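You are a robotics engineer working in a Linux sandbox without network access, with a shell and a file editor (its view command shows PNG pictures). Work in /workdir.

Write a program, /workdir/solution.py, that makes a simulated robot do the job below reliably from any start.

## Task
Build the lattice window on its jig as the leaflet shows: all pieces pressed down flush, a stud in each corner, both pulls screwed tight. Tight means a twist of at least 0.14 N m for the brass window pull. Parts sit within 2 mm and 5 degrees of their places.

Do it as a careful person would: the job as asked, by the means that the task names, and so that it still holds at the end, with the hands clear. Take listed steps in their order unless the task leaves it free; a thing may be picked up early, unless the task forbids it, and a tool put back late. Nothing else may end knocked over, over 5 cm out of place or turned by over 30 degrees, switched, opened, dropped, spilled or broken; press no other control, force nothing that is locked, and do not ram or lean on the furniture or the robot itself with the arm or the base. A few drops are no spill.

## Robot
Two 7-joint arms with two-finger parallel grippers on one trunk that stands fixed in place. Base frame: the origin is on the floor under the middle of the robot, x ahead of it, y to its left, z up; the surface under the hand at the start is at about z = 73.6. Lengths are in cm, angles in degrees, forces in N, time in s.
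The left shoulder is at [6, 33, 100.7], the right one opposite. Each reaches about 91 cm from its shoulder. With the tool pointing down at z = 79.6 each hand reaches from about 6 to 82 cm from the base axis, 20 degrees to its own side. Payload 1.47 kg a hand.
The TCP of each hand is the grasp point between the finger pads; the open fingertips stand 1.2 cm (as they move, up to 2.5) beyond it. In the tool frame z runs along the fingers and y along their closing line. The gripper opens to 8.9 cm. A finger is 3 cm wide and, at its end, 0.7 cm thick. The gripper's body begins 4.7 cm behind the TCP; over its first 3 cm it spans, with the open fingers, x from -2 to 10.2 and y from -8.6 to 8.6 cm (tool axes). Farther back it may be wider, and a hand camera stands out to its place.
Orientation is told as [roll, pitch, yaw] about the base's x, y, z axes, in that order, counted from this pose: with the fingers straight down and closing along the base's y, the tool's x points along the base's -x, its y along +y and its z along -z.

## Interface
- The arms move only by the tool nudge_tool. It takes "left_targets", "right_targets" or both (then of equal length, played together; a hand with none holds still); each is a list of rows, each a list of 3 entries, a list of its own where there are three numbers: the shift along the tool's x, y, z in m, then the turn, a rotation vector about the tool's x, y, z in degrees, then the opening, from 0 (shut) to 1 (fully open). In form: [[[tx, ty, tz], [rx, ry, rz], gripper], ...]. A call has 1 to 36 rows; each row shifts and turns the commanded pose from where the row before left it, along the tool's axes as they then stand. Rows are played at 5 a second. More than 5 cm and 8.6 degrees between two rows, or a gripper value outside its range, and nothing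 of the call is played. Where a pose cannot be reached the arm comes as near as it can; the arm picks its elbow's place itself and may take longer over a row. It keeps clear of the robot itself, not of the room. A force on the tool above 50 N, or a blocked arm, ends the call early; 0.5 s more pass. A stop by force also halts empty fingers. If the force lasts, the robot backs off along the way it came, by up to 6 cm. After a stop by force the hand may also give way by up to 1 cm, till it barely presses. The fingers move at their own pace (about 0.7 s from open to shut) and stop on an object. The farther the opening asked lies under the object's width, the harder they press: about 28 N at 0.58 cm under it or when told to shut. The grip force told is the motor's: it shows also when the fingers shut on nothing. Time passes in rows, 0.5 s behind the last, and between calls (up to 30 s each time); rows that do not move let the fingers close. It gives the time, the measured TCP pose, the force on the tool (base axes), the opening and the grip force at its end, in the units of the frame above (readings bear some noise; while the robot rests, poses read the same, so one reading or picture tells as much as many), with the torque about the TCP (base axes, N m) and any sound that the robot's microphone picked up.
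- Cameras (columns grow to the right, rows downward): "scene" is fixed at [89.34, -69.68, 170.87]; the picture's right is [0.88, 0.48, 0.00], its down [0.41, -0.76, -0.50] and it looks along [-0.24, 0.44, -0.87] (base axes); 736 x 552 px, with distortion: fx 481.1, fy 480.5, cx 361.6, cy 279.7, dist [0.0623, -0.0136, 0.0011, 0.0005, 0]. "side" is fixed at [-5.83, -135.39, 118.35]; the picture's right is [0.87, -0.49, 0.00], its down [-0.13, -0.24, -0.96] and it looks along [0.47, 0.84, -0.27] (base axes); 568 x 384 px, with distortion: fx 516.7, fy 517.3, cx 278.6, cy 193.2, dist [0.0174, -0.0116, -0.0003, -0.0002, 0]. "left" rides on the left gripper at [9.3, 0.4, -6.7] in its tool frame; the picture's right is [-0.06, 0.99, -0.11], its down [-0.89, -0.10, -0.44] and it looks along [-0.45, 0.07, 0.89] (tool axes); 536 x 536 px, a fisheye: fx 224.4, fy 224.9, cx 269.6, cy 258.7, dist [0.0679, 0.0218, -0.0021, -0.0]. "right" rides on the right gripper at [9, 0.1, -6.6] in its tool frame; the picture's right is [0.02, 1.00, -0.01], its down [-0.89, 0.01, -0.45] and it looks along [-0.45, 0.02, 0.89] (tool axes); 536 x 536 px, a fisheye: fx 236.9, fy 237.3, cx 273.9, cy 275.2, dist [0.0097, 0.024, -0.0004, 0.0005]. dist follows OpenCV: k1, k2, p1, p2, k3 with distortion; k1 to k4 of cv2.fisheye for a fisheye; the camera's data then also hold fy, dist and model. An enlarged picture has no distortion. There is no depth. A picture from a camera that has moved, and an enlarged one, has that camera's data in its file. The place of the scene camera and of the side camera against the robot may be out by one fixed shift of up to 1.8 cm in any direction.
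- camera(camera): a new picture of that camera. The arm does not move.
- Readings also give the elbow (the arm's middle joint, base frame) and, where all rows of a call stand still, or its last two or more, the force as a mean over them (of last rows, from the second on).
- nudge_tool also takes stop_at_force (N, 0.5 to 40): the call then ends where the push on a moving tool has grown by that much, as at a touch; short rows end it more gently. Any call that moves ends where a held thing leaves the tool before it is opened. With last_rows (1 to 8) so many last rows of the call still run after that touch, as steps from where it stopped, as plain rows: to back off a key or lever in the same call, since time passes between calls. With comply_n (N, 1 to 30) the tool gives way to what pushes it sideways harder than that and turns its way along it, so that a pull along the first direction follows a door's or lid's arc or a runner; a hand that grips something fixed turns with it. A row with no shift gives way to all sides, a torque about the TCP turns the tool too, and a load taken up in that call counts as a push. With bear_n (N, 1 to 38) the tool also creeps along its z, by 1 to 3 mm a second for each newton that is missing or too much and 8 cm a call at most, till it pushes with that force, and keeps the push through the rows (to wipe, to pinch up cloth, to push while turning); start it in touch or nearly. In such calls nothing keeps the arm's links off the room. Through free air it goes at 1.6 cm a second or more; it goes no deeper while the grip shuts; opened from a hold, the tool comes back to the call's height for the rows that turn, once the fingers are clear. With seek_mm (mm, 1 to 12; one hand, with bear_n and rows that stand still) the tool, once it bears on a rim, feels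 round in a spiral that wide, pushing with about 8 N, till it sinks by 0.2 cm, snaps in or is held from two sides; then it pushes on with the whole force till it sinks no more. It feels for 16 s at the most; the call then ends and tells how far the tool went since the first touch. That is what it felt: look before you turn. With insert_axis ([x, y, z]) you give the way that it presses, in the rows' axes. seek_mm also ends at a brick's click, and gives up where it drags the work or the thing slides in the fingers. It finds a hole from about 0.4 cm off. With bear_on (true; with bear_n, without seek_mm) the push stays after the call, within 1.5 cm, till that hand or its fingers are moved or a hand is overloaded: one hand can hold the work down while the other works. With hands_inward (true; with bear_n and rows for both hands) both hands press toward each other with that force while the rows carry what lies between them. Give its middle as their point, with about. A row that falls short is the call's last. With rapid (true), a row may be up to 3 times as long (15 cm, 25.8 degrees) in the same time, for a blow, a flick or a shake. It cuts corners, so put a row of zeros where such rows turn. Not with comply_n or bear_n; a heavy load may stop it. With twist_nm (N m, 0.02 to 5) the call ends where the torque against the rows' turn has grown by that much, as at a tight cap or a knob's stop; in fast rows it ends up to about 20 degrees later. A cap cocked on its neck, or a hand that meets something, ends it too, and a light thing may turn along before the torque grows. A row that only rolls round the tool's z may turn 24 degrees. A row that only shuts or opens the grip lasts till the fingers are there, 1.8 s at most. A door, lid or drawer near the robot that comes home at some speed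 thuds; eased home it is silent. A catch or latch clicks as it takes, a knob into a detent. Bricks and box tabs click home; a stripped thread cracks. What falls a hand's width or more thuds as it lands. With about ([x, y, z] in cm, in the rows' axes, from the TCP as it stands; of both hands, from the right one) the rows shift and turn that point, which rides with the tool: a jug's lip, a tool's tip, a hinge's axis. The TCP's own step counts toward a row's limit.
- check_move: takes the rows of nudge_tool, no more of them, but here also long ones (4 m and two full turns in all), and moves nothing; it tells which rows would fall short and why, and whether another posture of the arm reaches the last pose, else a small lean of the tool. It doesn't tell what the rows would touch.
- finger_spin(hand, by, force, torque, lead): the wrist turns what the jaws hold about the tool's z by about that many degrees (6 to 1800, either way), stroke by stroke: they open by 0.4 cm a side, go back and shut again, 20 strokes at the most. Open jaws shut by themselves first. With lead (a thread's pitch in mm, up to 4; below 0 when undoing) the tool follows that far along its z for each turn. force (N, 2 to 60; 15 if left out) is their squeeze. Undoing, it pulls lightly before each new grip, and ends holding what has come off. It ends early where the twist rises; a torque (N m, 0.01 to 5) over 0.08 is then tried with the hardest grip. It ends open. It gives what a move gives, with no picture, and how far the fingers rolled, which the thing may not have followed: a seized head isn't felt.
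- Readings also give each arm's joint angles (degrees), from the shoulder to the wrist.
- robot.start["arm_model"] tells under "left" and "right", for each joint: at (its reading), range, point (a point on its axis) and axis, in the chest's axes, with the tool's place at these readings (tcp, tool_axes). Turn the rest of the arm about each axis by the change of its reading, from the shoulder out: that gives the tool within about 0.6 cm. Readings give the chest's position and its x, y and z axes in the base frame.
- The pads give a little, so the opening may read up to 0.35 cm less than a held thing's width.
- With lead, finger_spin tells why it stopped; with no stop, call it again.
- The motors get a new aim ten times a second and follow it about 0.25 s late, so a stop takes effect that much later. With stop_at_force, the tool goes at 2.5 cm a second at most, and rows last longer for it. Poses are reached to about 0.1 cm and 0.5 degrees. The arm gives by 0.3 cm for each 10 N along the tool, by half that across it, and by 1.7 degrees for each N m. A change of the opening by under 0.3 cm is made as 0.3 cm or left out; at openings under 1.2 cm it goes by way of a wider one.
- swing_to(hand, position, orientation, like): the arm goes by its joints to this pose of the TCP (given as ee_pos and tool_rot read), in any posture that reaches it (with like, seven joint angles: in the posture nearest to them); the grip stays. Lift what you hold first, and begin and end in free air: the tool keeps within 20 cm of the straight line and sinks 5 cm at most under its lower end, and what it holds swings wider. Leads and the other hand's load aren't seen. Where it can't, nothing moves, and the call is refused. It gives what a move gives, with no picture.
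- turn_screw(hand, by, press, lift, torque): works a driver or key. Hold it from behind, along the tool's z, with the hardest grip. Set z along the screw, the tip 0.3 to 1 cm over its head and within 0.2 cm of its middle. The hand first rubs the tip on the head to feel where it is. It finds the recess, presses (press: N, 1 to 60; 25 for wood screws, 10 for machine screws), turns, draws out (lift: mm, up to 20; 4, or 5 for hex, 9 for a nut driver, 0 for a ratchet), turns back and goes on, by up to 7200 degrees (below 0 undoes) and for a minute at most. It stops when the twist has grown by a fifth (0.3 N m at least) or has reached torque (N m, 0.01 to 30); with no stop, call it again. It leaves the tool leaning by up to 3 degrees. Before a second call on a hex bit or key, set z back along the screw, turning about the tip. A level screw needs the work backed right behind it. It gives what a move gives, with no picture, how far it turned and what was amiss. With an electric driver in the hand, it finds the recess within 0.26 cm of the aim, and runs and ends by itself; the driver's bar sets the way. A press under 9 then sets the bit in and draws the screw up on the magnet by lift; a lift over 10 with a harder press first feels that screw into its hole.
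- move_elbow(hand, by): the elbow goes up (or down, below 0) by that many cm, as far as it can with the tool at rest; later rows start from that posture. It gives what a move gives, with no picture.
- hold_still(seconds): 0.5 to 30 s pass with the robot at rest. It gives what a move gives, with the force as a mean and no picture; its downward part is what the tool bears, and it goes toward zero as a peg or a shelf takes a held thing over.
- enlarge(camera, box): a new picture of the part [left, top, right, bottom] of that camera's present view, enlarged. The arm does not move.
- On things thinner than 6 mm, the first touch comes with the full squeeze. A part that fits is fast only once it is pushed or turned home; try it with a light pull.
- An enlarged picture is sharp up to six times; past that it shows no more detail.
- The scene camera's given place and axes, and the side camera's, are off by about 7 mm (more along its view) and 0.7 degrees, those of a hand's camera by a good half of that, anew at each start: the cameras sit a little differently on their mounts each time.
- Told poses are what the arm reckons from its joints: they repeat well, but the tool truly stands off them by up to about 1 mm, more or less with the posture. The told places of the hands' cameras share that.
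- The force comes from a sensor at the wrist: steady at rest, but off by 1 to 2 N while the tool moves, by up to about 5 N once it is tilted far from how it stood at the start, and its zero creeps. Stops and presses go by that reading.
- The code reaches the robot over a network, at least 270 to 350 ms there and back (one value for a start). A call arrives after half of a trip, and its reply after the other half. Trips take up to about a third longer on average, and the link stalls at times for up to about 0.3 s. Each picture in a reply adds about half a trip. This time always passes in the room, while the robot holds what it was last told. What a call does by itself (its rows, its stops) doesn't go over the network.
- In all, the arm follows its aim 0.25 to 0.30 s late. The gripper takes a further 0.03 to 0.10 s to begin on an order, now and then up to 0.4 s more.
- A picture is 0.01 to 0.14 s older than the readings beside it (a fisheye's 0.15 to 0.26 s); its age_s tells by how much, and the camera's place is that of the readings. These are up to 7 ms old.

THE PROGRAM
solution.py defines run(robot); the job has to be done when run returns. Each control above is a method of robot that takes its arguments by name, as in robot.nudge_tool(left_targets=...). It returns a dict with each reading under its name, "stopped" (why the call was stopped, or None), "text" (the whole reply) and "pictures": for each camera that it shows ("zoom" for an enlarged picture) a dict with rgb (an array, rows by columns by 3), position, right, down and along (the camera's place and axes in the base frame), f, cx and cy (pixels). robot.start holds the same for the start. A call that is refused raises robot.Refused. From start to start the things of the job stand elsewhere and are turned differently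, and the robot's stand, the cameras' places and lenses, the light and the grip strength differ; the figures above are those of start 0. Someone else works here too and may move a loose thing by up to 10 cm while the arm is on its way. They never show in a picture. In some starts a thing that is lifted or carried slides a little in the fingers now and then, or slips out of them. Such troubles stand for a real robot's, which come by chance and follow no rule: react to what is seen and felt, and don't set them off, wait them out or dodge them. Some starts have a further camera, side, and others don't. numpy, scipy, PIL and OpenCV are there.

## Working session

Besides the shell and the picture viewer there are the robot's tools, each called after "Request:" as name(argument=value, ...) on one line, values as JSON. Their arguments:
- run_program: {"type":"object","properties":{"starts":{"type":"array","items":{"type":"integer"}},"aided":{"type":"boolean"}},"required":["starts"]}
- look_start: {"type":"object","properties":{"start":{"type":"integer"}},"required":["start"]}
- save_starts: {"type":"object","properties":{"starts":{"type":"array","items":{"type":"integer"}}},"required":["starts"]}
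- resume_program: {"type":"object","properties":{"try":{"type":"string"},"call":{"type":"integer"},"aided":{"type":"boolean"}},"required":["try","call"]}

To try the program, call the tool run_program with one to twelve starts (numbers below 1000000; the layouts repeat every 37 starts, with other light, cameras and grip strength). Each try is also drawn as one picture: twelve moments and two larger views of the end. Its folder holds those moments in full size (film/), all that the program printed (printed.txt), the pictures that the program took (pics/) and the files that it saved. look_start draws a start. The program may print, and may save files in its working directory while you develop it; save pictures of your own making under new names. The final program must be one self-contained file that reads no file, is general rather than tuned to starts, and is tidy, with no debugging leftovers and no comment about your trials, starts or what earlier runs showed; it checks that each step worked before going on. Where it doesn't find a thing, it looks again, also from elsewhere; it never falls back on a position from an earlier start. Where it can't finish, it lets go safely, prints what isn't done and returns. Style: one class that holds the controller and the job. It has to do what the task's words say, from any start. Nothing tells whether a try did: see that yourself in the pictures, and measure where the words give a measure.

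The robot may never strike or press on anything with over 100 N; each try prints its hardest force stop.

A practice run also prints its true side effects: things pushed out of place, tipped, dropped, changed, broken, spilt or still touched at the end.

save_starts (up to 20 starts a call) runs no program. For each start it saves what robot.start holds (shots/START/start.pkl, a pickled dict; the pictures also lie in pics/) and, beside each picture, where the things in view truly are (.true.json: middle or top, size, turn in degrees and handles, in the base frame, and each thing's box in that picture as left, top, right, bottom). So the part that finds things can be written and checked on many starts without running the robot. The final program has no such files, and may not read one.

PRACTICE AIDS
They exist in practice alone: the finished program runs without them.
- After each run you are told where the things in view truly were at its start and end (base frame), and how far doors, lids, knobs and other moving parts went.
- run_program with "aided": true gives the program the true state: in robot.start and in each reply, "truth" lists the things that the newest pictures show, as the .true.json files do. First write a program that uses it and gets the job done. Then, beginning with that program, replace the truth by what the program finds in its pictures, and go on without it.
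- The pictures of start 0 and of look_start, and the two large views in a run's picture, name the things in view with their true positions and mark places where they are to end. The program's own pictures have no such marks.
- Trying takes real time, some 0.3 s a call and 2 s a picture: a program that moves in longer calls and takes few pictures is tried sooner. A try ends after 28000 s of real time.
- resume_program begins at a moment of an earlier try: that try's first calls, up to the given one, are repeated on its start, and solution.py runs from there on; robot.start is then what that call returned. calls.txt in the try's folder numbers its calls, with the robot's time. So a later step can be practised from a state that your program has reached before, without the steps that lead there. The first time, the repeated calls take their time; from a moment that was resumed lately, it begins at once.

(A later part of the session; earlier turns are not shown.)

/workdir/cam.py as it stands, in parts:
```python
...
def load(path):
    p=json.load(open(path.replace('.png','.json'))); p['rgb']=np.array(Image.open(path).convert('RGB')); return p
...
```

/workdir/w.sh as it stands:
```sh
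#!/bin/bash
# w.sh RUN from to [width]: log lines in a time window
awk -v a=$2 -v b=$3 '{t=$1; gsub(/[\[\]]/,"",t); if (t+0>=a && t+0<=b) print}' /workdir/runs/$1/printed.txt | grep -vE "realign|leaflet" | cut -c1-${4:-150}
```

```bash
cd /workdir; grep -c TESTDROP runs/059*/printed.txt; ./w.sh 059_start117 700 1400 190 | grep -v elbow | head -90
```

```text
runs/059_start115/printed.txt:5
runs/059_start117/printed.txt:2
runs/059_start118/printed.txt:7
runs/059_start119/printed.txt:6
runs/059_start120/printed.txt:5
runs/059_start121/printed.txt:6
runs/059_start122/printed.txt:7
runs/059_start123/printed.txt:7
[706]   SOUGHT [-0.   -0.04  0.91] [ 0.01  0.04 -0.01] it sank an [-0.6  0.2  0.5]
[706]   lowered left -0.01 [0.01 0.04] [-0.9, 0.1, 1.4] None
[724] plan short frame piece 0.28 [  0.  -13.8   0. ] 0
[724] take short frame piece right [-2.3   0.    0.75] 0 4.0
[744]   closed  2.4 [ 0.    0.03 -0.  ]
[751] TESTDROP [  2.3  -13.8    7.68]
[751] SETBACK 1
[792]   wood short frame piece [ 58.7  -12.04  74.46] 0.42 [0.6]
[805] inspect piece short frame piece [ 58.7  -12.04  75.36] [0.29 0.19 0.33 0.15 0.38 0.4  0.28 0.34 0.41 0.38 0.29 0.32] -> 2 [ 0.  0. -1.] view 107
[805] survey missing [] views 97
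[805] plan short frame piece 16.87 [  0.  -13.8   0. ] 0
[805] take short frame piece right [ 6.9   0.4  -0.01] 30 4.8
[812]   seen [ 0.33 -0.31 -0.  ] [ 0.   -0.   -0.04] 0.33 False
[812] SETBACK 2
[849]   wood short frame piece [89.28 18.38 74.49] 171.99 [0.05]
[849]   wood short frame piece [ 58.7  -12.21  74.48] 0.61 [0.62]
[862] inspect piece short frame piece [ 58.7  -12.21  75.38] [0.31 0.29 0.33 0.31 0.4  0.41 0.29 0.34 0.41 0.34 0.3  0.32] -> 2 [ 0.  0. -1.] view 121
[862] survey missing [] views 111
[862] plan short frame piece 17.66 [  0.  -13.8   0. ] 0
[862] take short frame piece right [ 6.9   0.4  -0.01] 30 4.8
[868]   seen [ 0.36 -0.31  0.  ] [-0.   -0.   -0.05] 0.33 False
[868] SETBACK 3
[906]   wood short frame piece [83.95 19.22 74.49] 3.83 [0.03]
[906]   wood short frame piece [ 58.77 -11.82  74.47] 0.93 [0.53]
[906]   wood short frame piece [78.9  19.41 74.49] 153.0 [0.]
[906]   wood short frame piece [ 34.7  -81.46  74.49] 57.0 [0.]
[906]   wood short frame piece [92.25 16.92 74.49] 6.0 [0.]
[906]   wood short frame piece [ 58.85 -30.75  74.5 ] 159.61 [0.04]
[906]   wood short frame piece [83.76 19.57 74.88] 10.32 [0.11 0.02 0.   0.   0.01 0.07 0.   0.09]
[906]   wood short frame piece [ 58.35 -11.91  75.67] 0.95 [0.77 0.58 0.73 0.66 0.72 0.64 0.78 0.69]
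[906]   wood short frame piece [78.35 19.2  75.45] 153.0 [0.   0.   0.   0.   0.   0.01 0.01 0.  ]
[906]   wood short frame piece [ 35.23 -81.8   76.73] 57.0 [0.   0.   0.01 0.   0.02 0.03 0.01 0.  ]
[906]   wood short frame piece [92.01 17.3  74.89] 6.0 [0. 0. 0. 0. 0. 0. 0. 0.]
[906]   wood short frame piece [ 58.35 -11.91  75.67] 0.95 [0.77 0.57 0.74 0.71 0.71 0.66 0.78 0.75]
[906]   wood short frame piece [88.14 18.64 76.19] 0.0 [0. 0. 0. 0. 0. 0. 0. 0.]
[906]   wood short frame piece [ 38.14 -74.96  76.19] 0.0 [0.01 0.   0.01 0.   0.   0.   0.   0.  ]
[906]   wood short frame piece [ 36.06 -80.79  77.99] 61.5 [0.   0.   0.03 0.   0.04 0.01 0.   0.  ]
[906]   wood short frame piece [78.17 20.52 76.03] 156.41 [0. 0. 0. 0. 0. 0. 0. 0.]
[906]   wood short frame piece [ 38.67 -81.24  76.19] 81.0 [0. 0. 0. 0. 0. 0. 0. 0.]
[906]   wood short frame piece [ 58.07 -12.07  79.3 ] 1.11 [0.56 0.57 0.58 0.58 0.61 0.6  0.47 0.49]
[906]   wood short frame piece [88.72 19.15 77.49] 1.5 [0. 0. 0. 0. 0. 0. 0. 0.]
[906]   wood short frame piece [ 38.94 -74.96  77.49] 0.0 [0. 0. 0. 0. 0. 0. 0. 0.]
[906]   wood short frame piece [ 37.51 -80.33  79.29] 67.5 [0.   0.   0.03 0.   0.04 0.   0.   0.  ]
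[906]   wood short frame piece [ 35.33 -78.79  79.33] 45.0 [0.   0.   0.   0.03 0.03 0.07 0.01 0.  ]
[906]   wood short frame piece [83.76 19.57 74.88] 10.32 [0.11 0.02 0.   0.   0.01 0.07 0.   0.09]
[906]   wood short frame piece [ 58.35 -11.91  75.67] 0.95 [0.77 0.58 0.73 0.66 0.72 0.64 0.78 0.69]
[930] inspect piece short frame piece [ 58.35 -11.92  76.57] [0.31 0.16 0.35 0.12 0.72 0.54 0.77 0.7  0.61 0.6  0.58 0.47] -> 1 [-0.    0.94 -0.34] view 135
[930] survey missing [] views 125
[930] plan short frame piece 13.22 [  0.  -13.8   0. ] 0
[930] take short frame piece right [6.9  0.55 0.9 ] 20 3.4
[937]   seen [ 0.14 -0.06  0.18] [-0.   -0.01  0.44] 0.5 True
[943]   seen [-0.    0.01 -0.01] [-0.    0.   -0.13] 0.45 True
[947]   STOP stopped in row 1 (right hand): the force on the tool passed its limit at 50 N (the reading [ 65.2  -12.78   5.45] [-0.1  -0.02 -0.36]
[949]   closed  3.4 [ 0.12 -0.02  0.35]
[951] SETBACK 4
[989]   wood short frame piece [84.32 19.05 74.49] 171.76 [0.02]
[989]   wood short frame piece [ 58.71 -12.27  74.45] 0.87 [0.63]
[1005] inspect piece short frame piece [ 58.71 -12.27  75.35] [0.36 0.3  0.34 0.33 0.44 0.43 0.33 0.37 0.44 0.36 0.34 0.35] -> 0 [ 0. -0.  1.] view 150
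[1005] survey missing [] views 140
[1005] plan short frame piece 12.51 [  0.  -13.8   0. ] 0
[1005] take short frame piece right [ 2.3  -0.51  2.01] 33 4.8
[1012]   seen [-0.52 -0.43  0.  ] [ 0.   -0.    0.24] 0.32 False
[1012] SETBACK 5
[1045]   wood short frame piece [83.75 18.61 74.49] 3.0 [0.]
[1045]   wood short frame piece [ 58.7  -11.75  74.48] 1.14 [0.57]
[1045]   wood short frame piece [79.44 18.9  74.49] 150.0 [0.]
[1045]   wood short frame piece [ 33.69 -68.82  74.49] 121.5 [0.]
[1045]   wood short frame piece [93.29 16.1  74.49] 7.5 [0.]
[1045]   wood short frame piece [ 29.04 -69.11  74.49] 88.5 [0.]
[1045]   wood short frame piece [84.08 19.68 74.89] 10.29 [0.08 0.03 0.   0.08 0.1  0.05 0.   0.07]
[1045]   wood short frame piece [ 58.44 -11.88  75.71] 0.97 [0.85 0.82 0.76 0.79 0.72 0.62 0.82 0.76]
[1045]   wood short frame piece [79.35 19.06 74.89] 151.5 [0. 0. 0. 0. 0. 0. 0. 0.]
[1045]   wood short frame piece [92.91 16.39 74.89] 6.0 [0. 0. 0. 0. 0. 0. 0. 0.]
[1045]   wood short frame piece [ 33.14 -68.37  75.45] 123.0 [0.   0.02 0.   0.02 0.   0.02 0.01 0.04]
[1045]   wood short frame piece [ 29.03 -69.31  74.89] 88.5 [0. 0. 0. 0. 0. 0. 0. 0.]
[1045]   wood short frame piece [ 58.51 -11.87  75.67] 1.13 [0.81 0.62 0.75 0.79 0.79 0.62 0.81 0.61]
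[1045]   wood short frame piece [87.72 19.12 76.19] 1.5 [0.   0.   0.   0.   0.   0.   0.02 0.  ]
[1045]   wood short frame piece [ 34.04 -67.55  76.75] 123.0 [0.   0.03 0.   0.04 0.01 0.01 0.   0.05]
[1045]   wood short frame piece [ 28.82 -67.76  76.19] 82.5 [0. 0. 0. 0. 0. 0. 0. 0.]
[1045]   wood short frame piece [91.5  17.42 76.19] 4.5 [0. 0. 0. 0. 0. 0. 0. 0.]
[1045]   wood short frame piece [79.08 19.61 76.19] 156.33 [0.   0.   0.   0.   0.   0.01 0.01 0.  ]
[1045]   wood short frame piece [ 58.39 -11.08  76.82] 1.09 [0.44 0.65 0.75 0.36 0.58 0.62 0.56 0.52]
[1045]   wood short frame piece [88.74 19.04 77.49] 0.0 [0. 0. 0. 0. 0. 0. 0. 0.]
[1045]   wood short frame piece [ 35.57 -66.29  77.38] 122.41 [0.04 0.01 0.   0.03 0.02 0.01 0.   0.04]
[1045]   wood short frame piece [ 28.66 -65.58  77.49] 73.5 [0. 0. 0. 0. 0. 0. 0. 0.]
[1045]   wood short frame piece [ 25.57 -62.32  78.05] 165.0 [0.03 0.04 0.03 0.   0.02 0.03 0.03 0.02]
[1045]   wood short frame piece [84.08 19.68 74.89] 10.29 [0.08 0.03 0.   0.08 0.1  0.05 0.   0.07]
[1045]   wood short frame piece [ 58.44 -11.88  75.71] 0.97 [0.85 0.82 0.76 0.79 0.72 0.62 0.82 0.76]
[1074] inspect piece short frame piece [ 58.45 -11.9   76.6 ] [0.28 0.19 0.33 0.15 0.71 0.57 0.78 0.44 0.61 0.62 0.59 0.46] -> 1 [-0.    0.95 -0.32] view 164
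[1074] survey missing [] views 154
```

```bash
cd /workdir && for s in 115 118 119 120 121 122 123; do echo "== $s"; grep -v '^[ .]*$' runs/059_start$s/printed.txt | grep -v "realign\|elbow" | awk '/SETBACK/{print prev, "<<", $3} /PUT|DRAG|DOUBT|LODGED|missing \[\(|handed|Error|refused|inspect piece/{print} {prev=substr($0,1,100)}' | cut -c1-175 | head -34; done
```

```text
== 115
[378] TESTDROP [-2.49 -9.12  7.7 ] << 1
[427] inspect piece long lattice bar [ 64.79 -23.18  75.53] [0.16 0.25 0.09 0.84 0.98 0.55 0.48 0.5  0.54 0.39 0.67 0.68] -> 3 [-0. -1. -0.] view 61
[521]   handed left None [1.8, [-0.1, -0.1, 0.0], 1.21, [0.5, 0.7, -0.8]]
[786] TESTDROP [  3.93 -15.41   7.99] << 1
[833] inspect piece short frame piece [ 65.25 -29.53  73.99] [0.76 0.27 0.51 0.27 0.75 0.41 0.33 0.46 0.51 0.45 0.47 0.41] -> 0 [-0.  0.  1.] view 102
[934] DOUBTFUL stud [56.51 -0.41 73.82] 0.69
[1264] TESTDROP [-11.97  -5.59   7.88] << 1
[1621] TESTDROP [-7.   20.87  7.77] << 1
[2070] TESTDROP [-13.09 -18.79   7.82] << 1
== 118
[393] TESTDROP [-0.06  2.13  6.54] << 1
[450] inspect piece long lattice bar [69.8   6.7  76.32] [0.11 0.17 0.07 0.16 0.98 0.68 0.68 0.4  0.58 0.39 0.47 0.75] -> 0 [0.02 0.26 0.97] view 61
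[526] TESTDROP [-1.03 10.81  7.82] << 1
[581] inspect piece long lattice bar [70.05 18.35 76.26] [0.18 0.96 0.15 0.3  0.97 0.97 0.53 0.52 0.55 0.35 0.53 0.67] -> 1 [-0.  1. -0.] view 80
[615]   handed right None [1.19, [0.6, -0.3, 0.2], 1.81, [-0.4, 0.9, 1.2]]
[652]   press left [ 0.  11.5  1.8] pitch 0.0 proud 0.63 [-0.1, 0.6, 0.9] None << 2
[710] inspect piece long lattice bar [69.67  6.86 76.19] [0.26 0.07 0.26 0.09 0.97 0.6  0.45 0.28 0.72 0.36 0.38 0.45] -> 0 [0.02 0.02 1.  ] view 97
[835] TESTDROP [  2.28 -24.67   7.84] << 1
[885] inspect piece short frame piece [ 70.86 -25.67  74.61] [0.57 0.25 0.82 0.33 0.57 0.37 0.5  0.35 0.82 0.31 0.38 0.32] -> 2 [-0. -0. -1.] view 120
[895] inspect piece short lattice bar [ 60.78 -27.28  74.68] [0.95 0.41 0.66 0.37 0.95 0.52 0.41 0.4  0.65 0.34 0.38 0.47] -> 0 [0. 0. 1.] view 123
[975]   handed left None [2.4, [0.2, 1.4, -0.2], 2.4, [-0.3, 0.0, 0.7]]
[1097]   ENDS 23.853125 << 1
[1147] inspect piece short lattice bar [ 66.9  -48.82  74.64] [0.99 0.42 0.65 0.41 0.98 0.85 0.4  0.24 0.65 0.38 0.37 0.49] -> 0 [-0. -0.  1.] view 151
[1270] TESTDROP [ -0.71 -21.8    7.92] << 1
[1318] inspect piece short lattice bar [ 68.   -18.45  74.71] [0.9  0.36 0.61 0.35 0.91 0.42 0.33 0.23 0.59 0.2  0.33 0.49] -> 0 [-0. -0.  1.] view 174
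[1385] TESTDROP [0.69 1.56 7.99] << 1
[1440] inspect piece short lattice bar [69.35  5.1  77.36] [0.51 0.04 0.48 0.05 0.97 0.74 0.63 0.68 0.64 0.37 0.61 0.72] -> 0 [-0.    0.01  1.  ] view 193
[1534] TESTDROP [-9.79 13.78  7.89] << 1
[1783]   closed  3.35 [ 0.02 -0.05  0.03] << 1
[1855]   closed  2.43 [ 0.03 -0.01  0.01] << 2
[2352] TESTDROP [-14.5   18.57   7.72] << 1
== 119
[309] TESTDROP [-9.74  2.17  6.56] << 1
[368] inspect piece long frame piece [64.43 -2.08 76.96] [0.25 0.1  0.3  0.11 0.92 0.26 0.4  0.63 0.75 0.39 0.54 0.51] -> 0 [0.02 0.01 1.  ] view 58
[392]   STOP stopped in row 6 (right hand): the held thing left the tool; the commanded pose is now  << 2
[450] inspect piece long frame piece [64.22 -2.15 77.31] [0.18 0.1  0.23 0.11 0.99 0.4  0.45 0.65 0.72 0.5  0.57 0.47] -> 0 [0.   0.02 1.  ] view 73
[541] TESTDROP [  4.31 -15.1    7.88] << 1
[594] inspect piece long frame piece [ 79.21 -19.76  77.55] [0.14 0.28 0.13 0.44 0.93 0.33 0.35 0.23 0.54 0.42 0.42 0.42] -> 3 [ 0.01 -1.    0.  ] view 92
[625]   handed left None [1.8, [-0.4, 0.3, -0.7], 2.41, [0.0, -0.4, -0.3]]
[700] TESTDROP [-5.23  7.08  7.78] << 1
[751] inspect piece long lattice bar [70.03  2.62 77.22] [0.27 0.08 0.3  0.1  0.99 0.49 0.44 0.18 0.72 0.41 0.34 0.29] -> 0 [0.03 0.02 1.  ] view 112
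[1050] TESTDROP [-8.14 -5.29  7.96] << 1
[1102] inspect piece short frame piece [73.97 -6.46 78.55] [0.03 0.01 0.04 0.   0.87 0.47 0.67 0.55 0.56 0.46 0.5  0.48] -> 0 [-0.02  0.43  0.9 ] view 146
[1368] TESTDROP [1.43 4.45 7.92] << 1
[1416] inspect piece short lattice bar [74.49  0.9  77.04] [0.   0.37 0.01 0.42 1.   0.5  0.6  0.62 0.91 0.51 0.6  0.66] -> 0 [ 0.   -0.58  0.82] view 177
[1637] TESTDROP [-16.57   5.56   7.8 ] << 1
[1751] survey missing [('stud', 1)] views 194
[1862] survey missing [('stud', 1)] views 225
[1970]   press right [  9.8  -13.8    3.25] pitch 30.0 proud -0.13 [-0.1, 0.1, 1.5] None << 1
[2081] survey missing [('stud', 1)] views 264
[2195] survey missing [('stud', 1)] views 295
[2195] survey missing [('stud', 1)] views 295 << 2
[2328] survey missing [('stud', 1)] views 326
[2457] survey missing [('stud', 1)] views 363
[2457] survey missing [('stud', 1)] views 363 << 3
[2602] survey missing [('stud', 1)] views 400
[2751] survey missing [('stud', 1)] views 443
[2751] survey missing [('stud', 1)] views 443 << 4
[2916] survey missing [('stud', 1)] views 486
[3087] survey missing [('stud', 1)] views 535
[3087] survey missing [('stud', 1)] views 535 << 5
[3272] survey missing [('stud', 1)] views 584
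[3458] survey missing [('stud', 1)] views 639
[3458] survey missing [('stud', 1)] views 639 << 6
[3685] survey missing [('stud', 1)] views 694
[3913] survey missing [('stud', 1)] views 755
== 120
[269] TESTDROP [ 9.57 -2.16  6.59] << 1
[320] inspect piece long frame piece [75.15 -8.07 75.79] [0.32 0.5  0.51 0.38 0.87 0.39 0.42 0.47 0.51 0.3  0.3  0.49] -> 0 [0.   0.01 1.  ] view 51
[331] inspect piece short lattice bar [ 58.57 -30.41  75.82] [0.98 0.52 0.63 0.43 0.98 0.51 0.51 0.34 0.63 0.4  0.4  0.5 ] -> 0 [-0.  0.  1.] view 54
[415] TESTDROP [-4.59  2.16  6.52] << 1
[469] inspect piece long lattice bar [60.73 -6.26 77.48] [0.13 0.22 0.14 0.39 0.92 0.51 0.35 0.44 0.53 0.41 0.45 0.67] -> 0 [ 0.03 -0.51  0.86] view 73
[607] TESTDROP [ -2.36 -16.81   7.8 ] << 1
[662] inspect piece long lattice bar [ 64.74 -26.03  77.61] [0.12 0.21 0.13 0.22 0.99 0.63 0.6  0.49 0.63 0.53 0.65 0.74] -> 0 [0.01 0.25 0.97] view 96
[1075] TESTDROP [ -8.43 -13.55   7.86] << 1
[1129] inspect piece short lattice bar [ 54.98 -21.77  78.4 ] [0.12 0.79 0.16 0.09 0.99 0.63 0.4  0.35 0.54 0.46 0.53 0.65] -> 1 [ 0.    1.   -0.02] view 139
[1172]   handed left None [1.79, [0.2, 0.6, 0.4], 1.2, [-0.6, -0.4, 0.2]]
[1348] TESTDROP [-14.51 -18.49   7.82] << 1
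== 121
[295] TESTDROP [-8.88  8.3   7.74] << 1
[350] inspect piece long frame piece [59.76 16.41 77.52] [0.16 0.13 0.21 0.1  0.98 0.42 0.49 0.57 0.66 0.36 0.48 0.53] -> 0 [ 0.04 -0.01  1.  ] view 53
[433] TESTDROP [5.49 7.8  7.83] << 1
[490] inspect piece long frame piece [71.86 14.11 77.37] [0.17 0.14 0.24 0.13 0.94 0.77 0.43 0.54 0.68 0.39 0.48 0.33] -> 0 [ 0.03 -0.04  1.  ] view 72
[608]   STOP stopped in row 5 (left hand): the held thing left the tool; the commanded pose is now t << 1
[664] inspect piece long lattice bar [70.88 58.19 75.71] [0.85 0.42 0.61 0.27 0.85 0.86 0.4  0.33 0.61 0.31 0.31 0.45] -> 0 [ 0. -0.  1.] view 95
[798] TESTDROP [  1.83 -13.82   7.78] << 1
[850] inspect piece short frame piece [70.26 -5.21 75.66] [0.17 0.24 0.17 0.21 0.31 0.35 0.33 0.33 0.37 0.36 0.28 0.31] -> 2 [ 0.01  0.3  -0.95] view 118
[1097]   press right [  7.5 -13.8   1.8] pitch 20.0 proud 1.78 [-0.2, 0.1, 2.1] None << 2
[1172] inspect piece short frame piece [71.2  -5.63 78.71] [0.29 0.18 0.32 0.1  0.99 0.56 0.64 0.75 0.52 0.39 0.43 0.61] -> 0 [0. 0. 1.] view 136
[1180] inspect piece short frame piece [70.83 -5.1  75.67] [0.28 0.47 0.52 0.3  0.37 0.45 0.48 0.42 0.39 0.36 0.34 0.42] -> 2 [-0.  0. -1.] view 139
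[1355]   press right [  7.5 -13.8   1.8] pitch 20.0 proud 1.78 [0.2, 0.1, 2.0] None << 3
[1425] inspect piece short frame piece [69.49 -4.87 78.65] [0.23 0.   0.29 0.07 0.7  0.35 0.55 0.45 0.49 0.26 0.47 0.39] -> 0 [-0.    0.02  1.  ] view 156
[1425] survey missing [('short frame piece', 1)] views 146
[1489] inspect piece short frame piece [69.69 -5.12 78.23] [0.26 0.2  0.29 0.04 0.98 0.21 0.67 0.48 0.53 0.26 0.6  0.53] -> 0 [0.   0.02 1.  ] view 169
[1500] inspect piece short frame piece [69.93 -5.29 75.67] [0.18 0.45 0.53 0.36 0.58 0.57 0.45 0.51 0.61 0.46 0.35 0.36] -> 2 [ 0.  0. -1.] view 172
[1713]   press right [  7.5 -13.8   1.8] pitch 20.0 proud 1.79 [0.5, 0.9, 2.6] None << 4
[1778] inspect piece short frame piece [70.   -4.79 77.39] [0.12 0.01 0.14 0.03 0.43 0.26 0.4  0.43 0.4  0.27 0.41 0.42] -> 3 [ 0.01 -0.83 -0.55] view 190
[1778] survey missing [('short frame piece', 1)] views 180
[1850] inspect piece short frame piece [69.6  -4.82 78.67] [0.27 0.06 0.28 0.09 0.98 0.5  0.69 0.4  0.54 0.49 0.6  0.47] -> 0 [0.   0.01 1.  ] view 203
[1861] inspect piece short frame piece [69.84 -5.12 75.72] [0.35 0.43 0.5  0.34 0.34 0.4  0.43 0.49 0.4  0.47 0.28 0.32] -> 2 [-0. -0. -1.] view 206
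[1902]   STOP stopped in row 9 (left hand): the held thing left the tool; the commanded pose is now  << 5
[1961] inspect piece short frame piece [68.46 13.67 78.  ] [0.1  0.01 0.11 0.   0.84 0.8  0.6  0.55 0.7  0.54 0.7  0.48] -> 0 [-0.   -0.06  1.  ] view 224
[1972] inspect piece short frame piece [69.83 -5.06 77.4 ] [0.22 0.18 0.27 0.07 0.54 0.37 0.6  0.64 0.56 0.4  0.63 0.75] -> 0 [-0.    0.14  0.99] view 227
[2289] TESTDROP [  2.42 -14.65   7.85] << 1
[2340] inspect piece short lattice bar [ 71.09 -11.98  75.74] [0.59 0.4  0.93 0.42 0.59 0.39 0.36 0.55 0.93 0.59 0.39 0.39] -> 2 [-0. -0. -1.] view 265
[2419]   handed left None [1.21, [0.3, 0.0, -0.7], 1.21, [0.8, 0.3, 2.6]]
[2663] TESTDROP [-18.64  -8.78   7.72] << 1
[2810] TESTDROP [-14.56  18.51   7.76] << 1
[2883]   STOP stopped in row 9 (left hand): the held thing left the tool; the commanded pose is now  << 2
[2960]   STOP stopped in row 6 (left hand): the held thing left the tool; the commanded pose is now  << 3
== 122
[210] TESTDROP [-12.15   1.85   8.23] << 1
[318]   STOP stopped in row 18 (right hand): the held thing left the tool; the commanded pose is now << 2
[440] TESTDROP [9.79 2.59 7.76] << 1
[507] inspect piece long frame piece [70.58 -0.2  77.01] [0.28 0.29 0.3  0.28 0.99 0.48 0.51 0.58 0.67 0.55 0.49 0.48] -> 0 [0. 0. 1.] view 87
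[588] TESTDROP [  4.11 -10.07   7.93] << 1
[648] inspect piece long lattice bar [ 62.96 -16.16  77.51] [0.21 0.12 0.21 0.13 0.98 0.5  0.51 0.38 0.69 0.39 0.43 0.68] -> 0 [0.06 0.07 1.  ] view 106
[885] TESTDROP [  2.37 -13.83   7.95] << 1
[938] inspect piece short frame piece [ 59.53 -24.03  75.09] [0.54 0.33 0.84 0.35 0.84 0.29 0.55 0.44 0.54 0.37 0.53 0.54] -> 2 [ 0. -0. -1.] view 139
[959]   STOP stopped in row 6 (left hand): the held thing left the tool; the commanded pose is now t << 2
[1008] inspect piece short frame piece [54.61 28.81 75.11] [0.88 0.37 0.58 0.33 0.88 0.52 0.64 0.65 0.59 0.46 0.4  0.47] -> 0 [ 0. -0.  1.] view 154
[1023] inspect piece short frame piece [ 59.41 -24.04  75.08] [0.53 0.34 0.85 0.33 0.53 0.39 0.54 0.56 0.85 0.71 0.38 0.42] -> 2 [ 0.  0. -1.] view 157
[1126]   handed left None [2.4, [0.8, -0.2, 2.2], 2.4, [0.1, 0.5, 0.8]]
[1142]   STOP the pose is out of reach [ 56.4  -13.39  10.37] [ 1.97 -2.52 -1.3 ] << 1
[1212] inspect piece short frame piece [ 57.65 -13.97  78.18] [0.04 0.06 0.18 0.08 0.59 0.42 0.44 0.41 0.62 0.38 0.34 0.39] -> 0 [-0.  0.  1.] view 177
[1424]   press right [  7.5 -13.8   1.8] pitch 0.0 proud -0.92 [0.6, -0.3, 0.8] None << 2
[1481] inspect piece short frame piece [ 61.15 -20.03  75.52] [0.24 0.71 0.29 0.36 0.71 0.22 0.28 0.26 0.34 0.27 0.29 0.34] -> 1 [-0.  1. -0.] view 195
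[1520]   handed left None [1.79, [1.1, -0.5, -0.4], 2.4, [-0.4, -0.1, 1.0]]
[1649] TESTDROP [  0.93 -12.63   7.95] << 1
[1704] inspect piece short lattice bar [ 59.37 -21.79  75.09] [0.28 0.38 0.21 0.83 0.62 0.37 0.4  0.39 0.41 0.47 0.83 0.56] -> 3 [-0. -1.  0.] view 219
[1826] TESTDROP [ 2.34 -8.79  7.87] << 1
[1883] inspect piece short lattice bar [ 59.35 -21.76  75.15] [0.28 0.39 0.29 0.84 0.63 0.36 0.39 0.4  0.41 0.55 0.83 0.56] -> 3 [-0. -1.  0.] view 242
[1892] inspect piece short lattice bar [ 60.37 -13.69  78.13] [0.47 0.32 0.46 0.49 0.99 0.35 0.48 0.52 0.65 0.32 0.7  0.7 ] -> 0 [-0.    0.07  1.  ] view 245
[1961]   handed right None [0.0, [1.2, 0.4, 0.0], 8.88, [0.0, -1.2, 1.0]]
[1961]   handed right None [0.0, [1.2, 0.4, 0.0], 8.88, [0.0, -1.2, 1.0]] << 1
[2017] inspect piece short lattice bar [51.34 -6.94 77.84] [0.09 0.31 0.13 0.17 0.98 0.96 0.57 0.34 0.44 0.47 0.55 0.55] -> 1 [ 0.    1.   -0.01] view 265
[2048]   handed left None [1.79, [1.4, 1.2, -0.7], 1.2, [-0.1, -1.5, 1.7]]
== 123
[196] survey missing [('pull', 1)] views 7
[422] TESTDROP [-1.4  13.37  7.69] << 1
[471] inspect piece long lattice bar [65.77 22.97 76.93] [0.16 0.22 0.15 0.21 0.98 0.57 0.63 0.44 0.58 0.46 0.44 0.75] -> 0 [-0.12  0.2   0.97] view 77
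[547] TESTDROP [ -1.39 -17.03   7.76] << 1
[599] inspect piece long lattice bar [ 66.72 -11.26  77.43] [0.1  0.18 0.12 0.18 0.99 0.61 0.55 0.45 0.53 0.44 0.46 0.7 ] -> 0 [0.05 0.33 0.94] view 96
[728] TESTDROP [  0.73 -15.99   7.75] << 1
[777] inspect piece short frame piece [ 63.66 -10.95  74.95] [0.79 0.3  0.54 0.32 0.79 0.39 0.38 0.35 0.55 0.65 0.59 0.44] -> 0 [0. 0. 1.] view 119
[909] TESTDROP [ 2.33 -0.01  7.75] << 1
[959] inspect piece short lattice bar [66.22  8.56 77.69] [0.   0.22 0.   0.37 0.99 0.57 0.52 0.52 0.71 0.52 0.55 0.68] -> 3 [-0.   -1.   -0.04] view 142
[996]   handed left None [1.79, [-0.3, -1.2, 1.6], 1.25, [-0.1, 0.2, -1.4]]
[1100]   STOP stopped in row 6 (left hand): the held thing left the tool; the commanded pose is now  << 1
[1149] inspect piece short lattice bar [61.87 43.8  74.85] [0.44 0.9  0.29 0.45 0.53 0.53 0.89 0.62 0.38 0.35 0.45 0.43] -> 1 [ 0.  1. -0.] view 166
[1177]   STOP stopped in row 9 (right hand): the held thing left the tool; the commanded pose is now << 2
[1222] inspect piece short lattice bar [ 62.52 -11.83  74.8 ] [0.42 0.41 0.31 0.85 0.76 0.39 0.41 0.48 0.47 0.8  0.84 0.72] -> 3 [ 0. -1. -0.] view 181
[1238] inspect piece short lattice bar [61.9  43.74 74.78] [0.41 0.9  0.35 0.46 0.9  0.62 0.41 0.41 0.44 0.44 0.6  0.5 ] -> 1 [ 0.  1. -0.] view 184
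[1330]   handed right None [1.22, [-0.8, 0.1, 0.3], 1.79, [0.8, -1.5, -1.4]]
[1400]   handed right None [0.0, [-0.1, 0.0, -0.1], 5.02, [-0.2, -1.1, 0.1]]
[1400]   handed right None [0.0, [-0.1, 0.0, -0.1], 5.02, [-0.2, -1.1, 0.1]] << 1
[1459] inspect piece short lattice bar [55.12  0.68 77.85] [0.2  0.27 0.24 0.28 1.   0.63 0.45 0.45 0.74 0.71 0.51 0.54] -> 2 [ 0.07  0.08 -0.99] view 209
[1497]   handed left None [1.22, [-0.5, 0.1, 1.9], 1.22, [0.3, -1.1, -3.2]]
[1574] TESTDROP [ -9.   -19.69   7.82] << 1
```

```bash
cd /workdir && ./w.sh 059_start122 1023 1150 210; ./w.sh 059_start122 1212 1425 210 | grep -v elbow; ./w.sh 059_start122 1892 1962 200; ./w.sh 059_start123 1340 1401 200; python3 - <<'EOF'
import pickle,numpy as np
np.set_printoptions(precision=0,suppress=True,linewidth=200)
J=np.array(pickle.load(open('/workdir/runs/059_start122/joints.pkl','rb')))
print(J[(J[:,0]>1110)&(J[:,0]<1150)])
EOF
```

```text
[1023] inspect piece short frame piece [ 59.41 -24.04  75.08] [0.53 0.34 0.85 0.33 0.53 0.39 0.54 0.56 0.85 0.71 0.38 0.42] -> 2 [ 0.  0. -1.] view 157
[1023] survey missing [] views 144
[1023] plan short frame piece 0.67 [ 0.  13.8  0. ] 0
[1023] take short frame piece left [-2.3   0.    0.75] 0 4.0
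[1042]   closed  2.4 [-0.04 -0.03 -0.  ]
[1047]   in hand [-0.09  0.    0.  ] [-0.   -0.   -0.21] 1.0
[1047]   jig seen [0.   0.01 0.03] [-0.02  0.   -0.06] 0.8
[1074]   SOUGHT [-0.   -0.02  0.67] [-0.06  0.03 -0.06]  [-0.4  0.6  1. ]
[1074]   lowered left -0.06 [-0.06  0.03] [-0.4, 0.3, 1.4] None
[1091] plan short frame piece 8.25 [  0.  -13.8   0. ] 0
[1091] take short frame piece right [-6.9  -0.    1.05] 0 4.0
[1099]   ENDS 2.113379
[1099]   seen [-0.18  0.09 -0.02] [ 0.   -0.02  0.06] 0.85 0
[1105]   seen [ 0.2  -0.04 -0.  ] [0.   0.   0.02] 0.75 0
[1109]   closed  2.4 [ 0.07  0.02 -0.04]
[1111]   in hand [-0.16  0.   -0.  ] [-0.   0.   0.1] 0.91
[1126]   handed left None [2.4, [0.8, -0.2, 2.2], 2.4, [0.1, 0.5, 0.8]]
[1131]   elbow right [-56.1, 46.8, 61.3, 123.1, 63.1, 59.2, -50.9] -> [-18.1, 27.7, 17.0, 121.3, 83.4, 85.0, -57.5] 
[1137]   elbow left [117.3, -35.5, -104.2, 146.1, 97.3, 51.6, -74.7] -> [152.9, -11.9, -141.8, 147.2, 106.5, 75.6, -69.9] 
[1138]   elbow left [152.9, -11.9, -141.8, 147.2, 106.5, 75.6, -69.9] -> [152.8, -12.0, -141.6, 147.2, 106.5, 75.6, -69.9] 
[1139]   elbow left [152.8, -12.0, -141.6, 147.2, 106.5, 75.6, -69.9] -> [152.8, -11.9, -141.6, 147.2, 106.5, 75.6, -69.9] 
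[1142]   STOP the pose is out of reach [ 56.4  -13.39  10.37] [ 1.97 -2.52 -1.3 ]
[1149] SETBACK 1
[1149]   UNWIND left [173.9, -76.1, -97.0, 83.9, -83.3, 71.5, 81.5]
[1150]   elbow left [173.9, -76.1, -97.0, 83.9, -83.3, 71.5, 81.5] -> [175.3, -69.3, -104.7, 84.1, -75.3, 65.0, 80.4] 
[1212] inspect piece short frame piece [ 57.65 -13.97  78.18] [0.04 0.06 0.18 0.08 0.59 0.42 0.44 0.41 0.62 0.38 0.34 0.39] -> 0 [-0.  0.  1.] view 177
[1212] survey missing [] views 167
[1212] plan short frame piece 0.28 [  0.  -13.8   0. ] 0
[1212] take short frame piece right [2.3  0.   0.75] 0 4.0
[1226]   seen [0.15 0.01 0.  ] [-0.   -0.    0.05] 0.79 True
[1231]   closed  2.4 [ 0.06 -0.01  0.02]
[1234]   in hand [ 0.25  0.   -0.  ] [-0.   -0.   -0.25] 0.81
[1234]   jig seen [0.05 0.11 0.03] [0.07 0.08 0.01] 0.59
[1254]   SOUGHT [-0.   -0.04  1.03] [-0.64 -0.86  0.78]  [-0.8 -0.3  1.1]
[1274]   SOUGHT [-0.64 -0.86  0.78] [-0.69 -1.92  0.66]  [ 0.7 -0.3  2.1]
[1294]   SOUGHT [-0.69 -1.92  0.66] [-0.5  -2.56  0.62]  [ 1.2 -0.2  2. ]
[1294]   lowered left 0.62 [-0.5  -2.56] [1.3, -0.4, 2.7] None
[1296]   in hand [ 0.04  0.   -0.  ] [-0.   -0.   -0.62] 0.73
[1296]   SLID [1.05 0.01 0.08] [-0.02 -1.34 -0.5 ] 1.0
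[1296]   jig seen [0.06 0.07 0.04] [ 0.02  0.05 -0.01] 0.59
[1323]   SOUGHT [-0.02 -0.03  1.13] [-1.58 -0.87  0.89]  [ 1.2 -0.4  2. ]
[1340]   SOUGHT [-1.58 -0.87  0.89] [-2.69 -1.17  0.87]  [-0.2 -0.1  2.2]
[1359]   SOUGHT [-2.69 -1.17  0.87] [-2.45 -0.95  0.87]  [-0.1 -0.1 -0.9]
[1359]   lowered left 0.87 [-2.45 -0.95] [0.5, -0.4, -0.4] None
[1361]   in hand [0.01 0.   0.  ] [-0.   -0.   -0.69] 0.69
[1361]   SLID [1.05 0.01 0.12] [-0.02 -1.35 -0.52] 1.0
[1361]   jig seen [0.13 0.08 0.03] [ 0.04  0.07 -0.04] 0.57
[1378]   SOUGHT [ 0.02 -0.01  1.18] [-0.02 -0.68  0.63]  it sank a [ 0.3 -0.3  0.1]
[1397]   SOUGHT [-0.02 -0.68  0.63] [ 0.13 -1.71  0.58]  [-1.4  0.1  0.8]
[1415]   SOUGHT [ 0.13 -1.71  0.58] [-0.03 -2.59  0.45]  [ 1.4  1.1 -0.3]
[1415]   lowered left 0.45 [-0.03 -2.59] [2.0, 0.6, 0.2] None
[1424]   press right [  7.5 -13.8   1.8] pitch 0.0 proud -0.92 [0.6, -0.3, 0.8] None
[1425] SETBACK 2
[1892] inspect piece short lattice bar [ 60.37 -13.69  78.13] [0.47 0.32 0.46 0.49 0.99 0.35 0.48 0.52 0.65 0.32 0.7  0.7 ] -> 0 [-0.    0.07  1.  ] view 245
[1892] survey missing [] views 232
[1892] plan short lattice bar 0.28 [ 0.  -8.8  0. ] 0
[1892] take short lattice bar right [2.3  0.   0.75] 4 2.8
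[1908]   closed  1.2 [0.03 0.02 0.02]
[1912]   in hand [ 0.03  0.   -0.  ] [-0.  -0.  -0.1] 1.0
[1912]   jig seen [0.07 0.05 0.03] [-0.03  0.07 -0.06] 0.72
[1921]   lowered left 0.02 [0.03 0.  ] [0.6, 0.0, 2.6] None
[1938] plan short lattice bar 7.12 [0.  4.4 0. ] 0
[1938] take short lattice bar right [6.9  0.05 0.9 ] 0 3.4
[1948]   ENDS 1.8207031
[1952]   closed  1.79 [-0.    0.03  0.05]
[1954]   in hand [0.04 0.   0.  ] [-0.  0.  0.] 1.0
[1961] TESTDROP [-3.27 -4.48 18.91]
[1961]   handed right None [0.0, [1.2, 0.4, 0.0], 8.88, [0.0, -1.2, 1.0]]
[1351]   in hand [-0.14 -0.    0.  ] [ 0.    0.   -0.17] 1.0
[1351]   jig seen [-0.03  0.04  0.03] [-0.06 -0.01  0.01] 0.73
[1363]   SOUGHT [ 0.04 -0.01  1.57] [-0.11 -0.03 -0.06]  it sank a [0.  0.3 0.4]
[1363]   lowered left -0.06 [-0.11 -0.03] [-0.7, 0.0, 0.3] None
[1380] plan short lattice bar 7.17 [0.  8.8 0. ] 0
[1380] take short lattice bar right [-6.9  -0.04  0.9 ] 19 2.5
[1392]   closed  1.79 [ 0.   -0.    0.01]
[1394]   in hand [-0.04  0.   -0.  ] [ 0.    0.   -0.08] 1.0
[1400] TESTDROP [-18.46 -12.63  18.24]
[1400]   handed right None [0.0, [-0.1, 0.0, -0.1], 5.02, [-0.2, -1.1, 0.1]]
[[1111.   -1.   -9.   38.   22.   91.  -16.   54.   21.   28.  -34.  121.   66.  -24.   82.]
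 [1116.   -1.  -45.   51.   65.  121.   71.   48.  -54.   26.  -47.  118.   53.   -1.   93.]
 [1120.    1.   97.  -30. -102.  152.   82.   62.  -67.   13.   48.  126.   41.   12.   93.]
 [1124.    1.  117.  -36. -104.  146.   97.   52.  -75.   19.   47.  124.   43.    4.   93.]
 [1126.    1.  117.  -36. -104.  146.   97.   52.  -75.   19.   47.  124.   43.    4.   93.]
 [1128.   -1.  -45.   51.   64.  121.   71.   48.  -55.   26.  -47.  117.   53.   -1.   93.]
 [1130.   -1.  -56.   47.   61.  123.   63.   59.  -51.   23.  -50.  119.   53.  -10.   93.]
 [1135.   -1.  -28.  -28.   16.  132.    8.   75.  -16.   -1.  -27.  129.   40.  -38.  103.]
 [1142.    1.  176.  -75.  -97.   82.  -82.   72.   81.   35.   30.  107.   56.  -13.   85.]
 [1146.    1.  176.  -79.  -99.   83.  -86.   70.   82.   35.   30.  106.   56.  -13.   81.]
 [1147.    1.  175.  -79.  -99.   83.  -86.   70.   82.   35.   30.  106.   56.  -13.   81.]
 [1149.    1.  174.  -76.  -97.   84.  -83.   72.   82.   35.   31.  107.   56.  -13.   84.]]
```

```bash
cd /workdir && python3 - <<'EOF'
import pickle,numpy as np,glob
np.set_printoptions(precision=0,suppress=True,linewidth=200)
for r in sorted(glob.glob('runs/05[79]_*')):
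    J=np.array(pickle.load(open(r+'/joints.pkl','rb')))
    for s in (1,-1):
        A=J[J[:,1]==s]; w=np.abs(A[:,4])>85
        i=0
        while i<len(A):
            if w[i]:
                j=i
                while j<len(A) and w[j]: j+=1
                print(r[5:],s,'t',int(A[i,0]),'-',int(A[min(j,len(A)-1),0]),'n',j-i,'before',A[i-1,2:6],A[i-1,12:],'first',A[i,2:6],A[i,12:],'last',A[j-1,2:6],A[j-1,12:],'next',A[min(j,len(A)-1),2:5])
                i=j
            else: i+=1
J=np.array(pickle.load(open('/workdir/runs/057_start112/joints.pkl','rb')))
print(J[(J[:,0]>860)&(J[:,0]<890)])
EOF
python3 - <<'EOF'
import pickle
s=pickle.load(open('/workdir/shots/0/start.pkl','rb'))
print(s['arm_model']['left']['range'], s['arm_model']['right']['range'])
EOF
```

```text
057_start112 1 t 173 - 313 n 4 before [  5. -32.  30. 167.] [33. 19. 85.] first [-36. -20.  94. 146.] [34. -1. 84.] last [-124.   44.  133.  130.] [ 40.  38. 103.] next [-4. 27.  3.]
057_start112 -1 t 135 - 143 n 1 before [ 88.  24. -34. 119.] [41. 11. 84.] first [ 43. -52. -90. 149.] [ 41. -56.  84.] last [ 43. -52. -90. 149.] [ 41. -56.  84.] next [ 34.  12. -49.]
057_start114 1 t 154 - 287 n 7 before [ -3. -30.  10. 162.] [34. 30. 87.] first [-34. -20.  98. 144.] [30. -4. 83.] last [-131.   40.  137.  130.] [ 40.  38. 103.] next [ 6. 49.  8.]
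057_start116 -1 t 229 - 242 n 2 before [ 42.  -8. -50. 137.] [ 56. -39.  94.] first [ 59. -10. -90. 129.] [ 52. -59.  94.] last [ 62. -11. -93. 129.] [ 52. -59.  94.] next [ 54.   9. -45.]
057_start135 -1 t 1333 - 1340 n 1 before [ 31.  18. -28. 130.] [ 61. -34.  83.] first [ 120.    6. -109.  156.] [ 49. -26.  83.] last [ 120.    6. -109.  156.] [ 49. -26.  83.] next [ 79.  17. -58.]
057_start59 -1 t 138 - 158 n 3 before [ 24. -38.   7. 168.] [ 28. -20.  86.] first [ 71.  -8. -97. 151.] [ 46. -53.  83.] last [ 131.   33. -148.  131.] [ 40. -38. 103.] next [ 13.  -7. -15.]
057_start59 -1 t 166 - 202 n 3 before [ 15. -26.  33. 157.] [ 27. -11.  86.] first [-52. -10. 100. 147.] [38. -2. 83.] last [-104.   63.  128.  127.] [ 40. -38. 103.] next [-16.   2.  21.]
057_start59 -1 t 1686 - 1707 n 3 before [ 15. -28. -19. 132.] [ 40. -38. 103.] first [ 68.  -8. -95. 151.] [ 46. -53.  83.] last [ 130.   33. -147.  131.] [ 40. -38. 103.] next [ 10.  -6. -12.]
059_start115 -1 t 125 - 132 n 1 before [ 47.  25. -31. 126.] [ 62. -20.  82.] first [105.   8. -85. 158.] [ 47. -23.  82.] last [105.   8. -85. 158.] [ 47. -23.  82.] next [ 57.  24. -35.]
059_start115 -1 t 470 - 485 n 2 before [ 67.  -6. -84. 157.] [ 46. -35.  82.] first [ 144.  -20. -142.  132.] [ 58. -27.  82.] last [ 132.   32. -148.  131.] [ 40. -38. 103.] next [-31.   2.  44.]
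059_start115 -1 t 863 - 871 n 1 before [ 84.  24. -32. 123.] [42.  8. 82.] first [ 78.  -9. -95. 155.] [ 47. -36.  82.] last [ 78.  -9. -95. 155.] [ 47. -36.  82.] next [ 36.  18. -26.]
059_start118 1 t 2451 - 2515 n 20 before [-35.  17.  34. 134.] [58. 30. 82.] first [-128.    8.  110.  160.] [46. 38. 82.] last [-168.  -67.  139.   58.] [69. 22. 83.] next [-68. -41.  44.]
059_start118 -1 t 176 - 417 n 24 before [-36. -10.  62. 159.] [ 43. -16.  83.] first [-113.  -22.  142.  130.] [55. -8. 83.] last [-113.   53.  129.  128.] [ 40. -38. 103.] next [13. 28. 14.]
059_start119 1 t 4338 - 4382 n 4 before [ -6. -27.  -2. 132.] [ 40.  38. 103.] first [-38. -16.  98. 145.] [32. -2. 83.] last [-122.   46.  132.  130.] [ 40.  38. 103.] next [14. 56.  4.]
059_start120 -1 t 1515 - 1578 n 21 before [ 32. -32. -32. 131.] [ 40. -38. 103.] first [-71. -67. 112. 113.] [54. 12. 84.] last [-136.   37.  140.  131.] [ 40. -38. 103.] next [17. 59. 17.]
059_start121 1 t 189 - 232 n 6 before [ 30. -32. -30. 131.] [ 40.  38. 103.] first [-48. -17. 103. 143.] [35. -2. 83.] last [-140.   35.  142.  131.] [ 40.  38. 103.] next [-12. -16.  29.]
059_start121 1 t 3277 - 3550 n 2 before [-39.  -4.  40. 156.] [48. 37. 83.] first [-96. -23. 120. 119.] [59.  9. 92.] last [-141.   35.  143.  131.] [ 40.  38. 103.] next [ -8. -26.  -0.]
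059_start122 1 t 1119 - 1156 n 7 before [ 18. -28. -22. 131.] [ 40.  38. 103.] first [  97.  -30. -102.  152.] [41. 12. 93.] last [174. -76. -97.  84.] [ 56. -13.  84.] next [ 85. -73. -52.]
059_start122 -1 t 1510 - 1564 n 4 before [ 39.  12. -24. 131.] [ 54. -20.  83.] first [-60.  49.  89. 130.] [52. -3. 96.] last [-145.   33.  146.  131.] [ 40. -38. 103.] next [ 9. 45. 10.]
059_start122 -1 t 1665 - 1671 n 1 before [ 63.   0. -61. 132.] [ 59. -32.  93.] first [ 68. -10. -90. 132.] [ 55. -52.  93.] last [ 68. -10. -90. 132.] [ 55. -52.  93.] next [ 34. -33. -34.]
059_start123 1 t 1320 - 1400 n 4 before [-9. 41. -1. 83.] [69. 44. 82.] first [-63.  33.  94. 144.] [44. -1. 95.] last [-144.   33.  145.  131.] [ 40.  38. 103.] next [ -8. -26.  -0.]
[[861.  -1.  17.  50.  -2.  69.  -3.  52.  26.  31. -25. 115.  75. -15.  82.]
 [863.  -1.  17.  52.  -2.  69.  -3.  50.  26.  31. -25. 115.  75. -15.  81.]
 [864.  -1.  17.  50.  -2.  69.  -3.  52.  26.  31. -26. 116.  75. -15.  82.]
 [867.  -1.  20.  28.   1. 104.  -0.  48.  30.  23. -26. 124.  59. -13.  82.]
 [870.  -1.  20.  30.   1. 104.  -0.  46.  30.  24. -26. 123.  59. -13.  80.]
 [871.  -1.  20.  28.   1. 104.  -0.  48.  30.  23. -27. 124.  59. -13.  82.]
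 [873.  -1.  27.   5.  -4. 127. -22.  27.  43.  13. -30. 129.  57. -13.  92.]
 [878.  -1. -20.  32. -20.  95.  13.  55. -68.  24. -41. 123.  54. -68.  84.]
 [882.  -1.  22.  10. -13. 119.  -3.  26.  12.  16. -30. 129.  64. -24.  94.]
 [885.  -1.  23. -31. -10. 159. -22.  29.  31.  -4. -38. 128.  43. -25.  94.]
 [886.  -1.  23. -30.  -9. 158. -22.  29.  31.  -3. -38. 129.  43. -24.  94.]
 [889.  -1.  17. -33. -45. 153. -24.  30.  -9.  -5. -40. 127.  43. -48.  94.]]
[[-175.0, 175.0], [-116.0, 118.0], [-175.0, 175.0], [-3.0, 181.0], [-175.0, 175.0], [-95.0, 178.0], [-175.0, 175.0]] [[-175.0, 175.0], [-116.0, 118.0], [-175.0, 175.0], [-3.0, 181.0], [-175.0, 175.0], [-95.0, 178.0], [-175.0, 175.0]]
```

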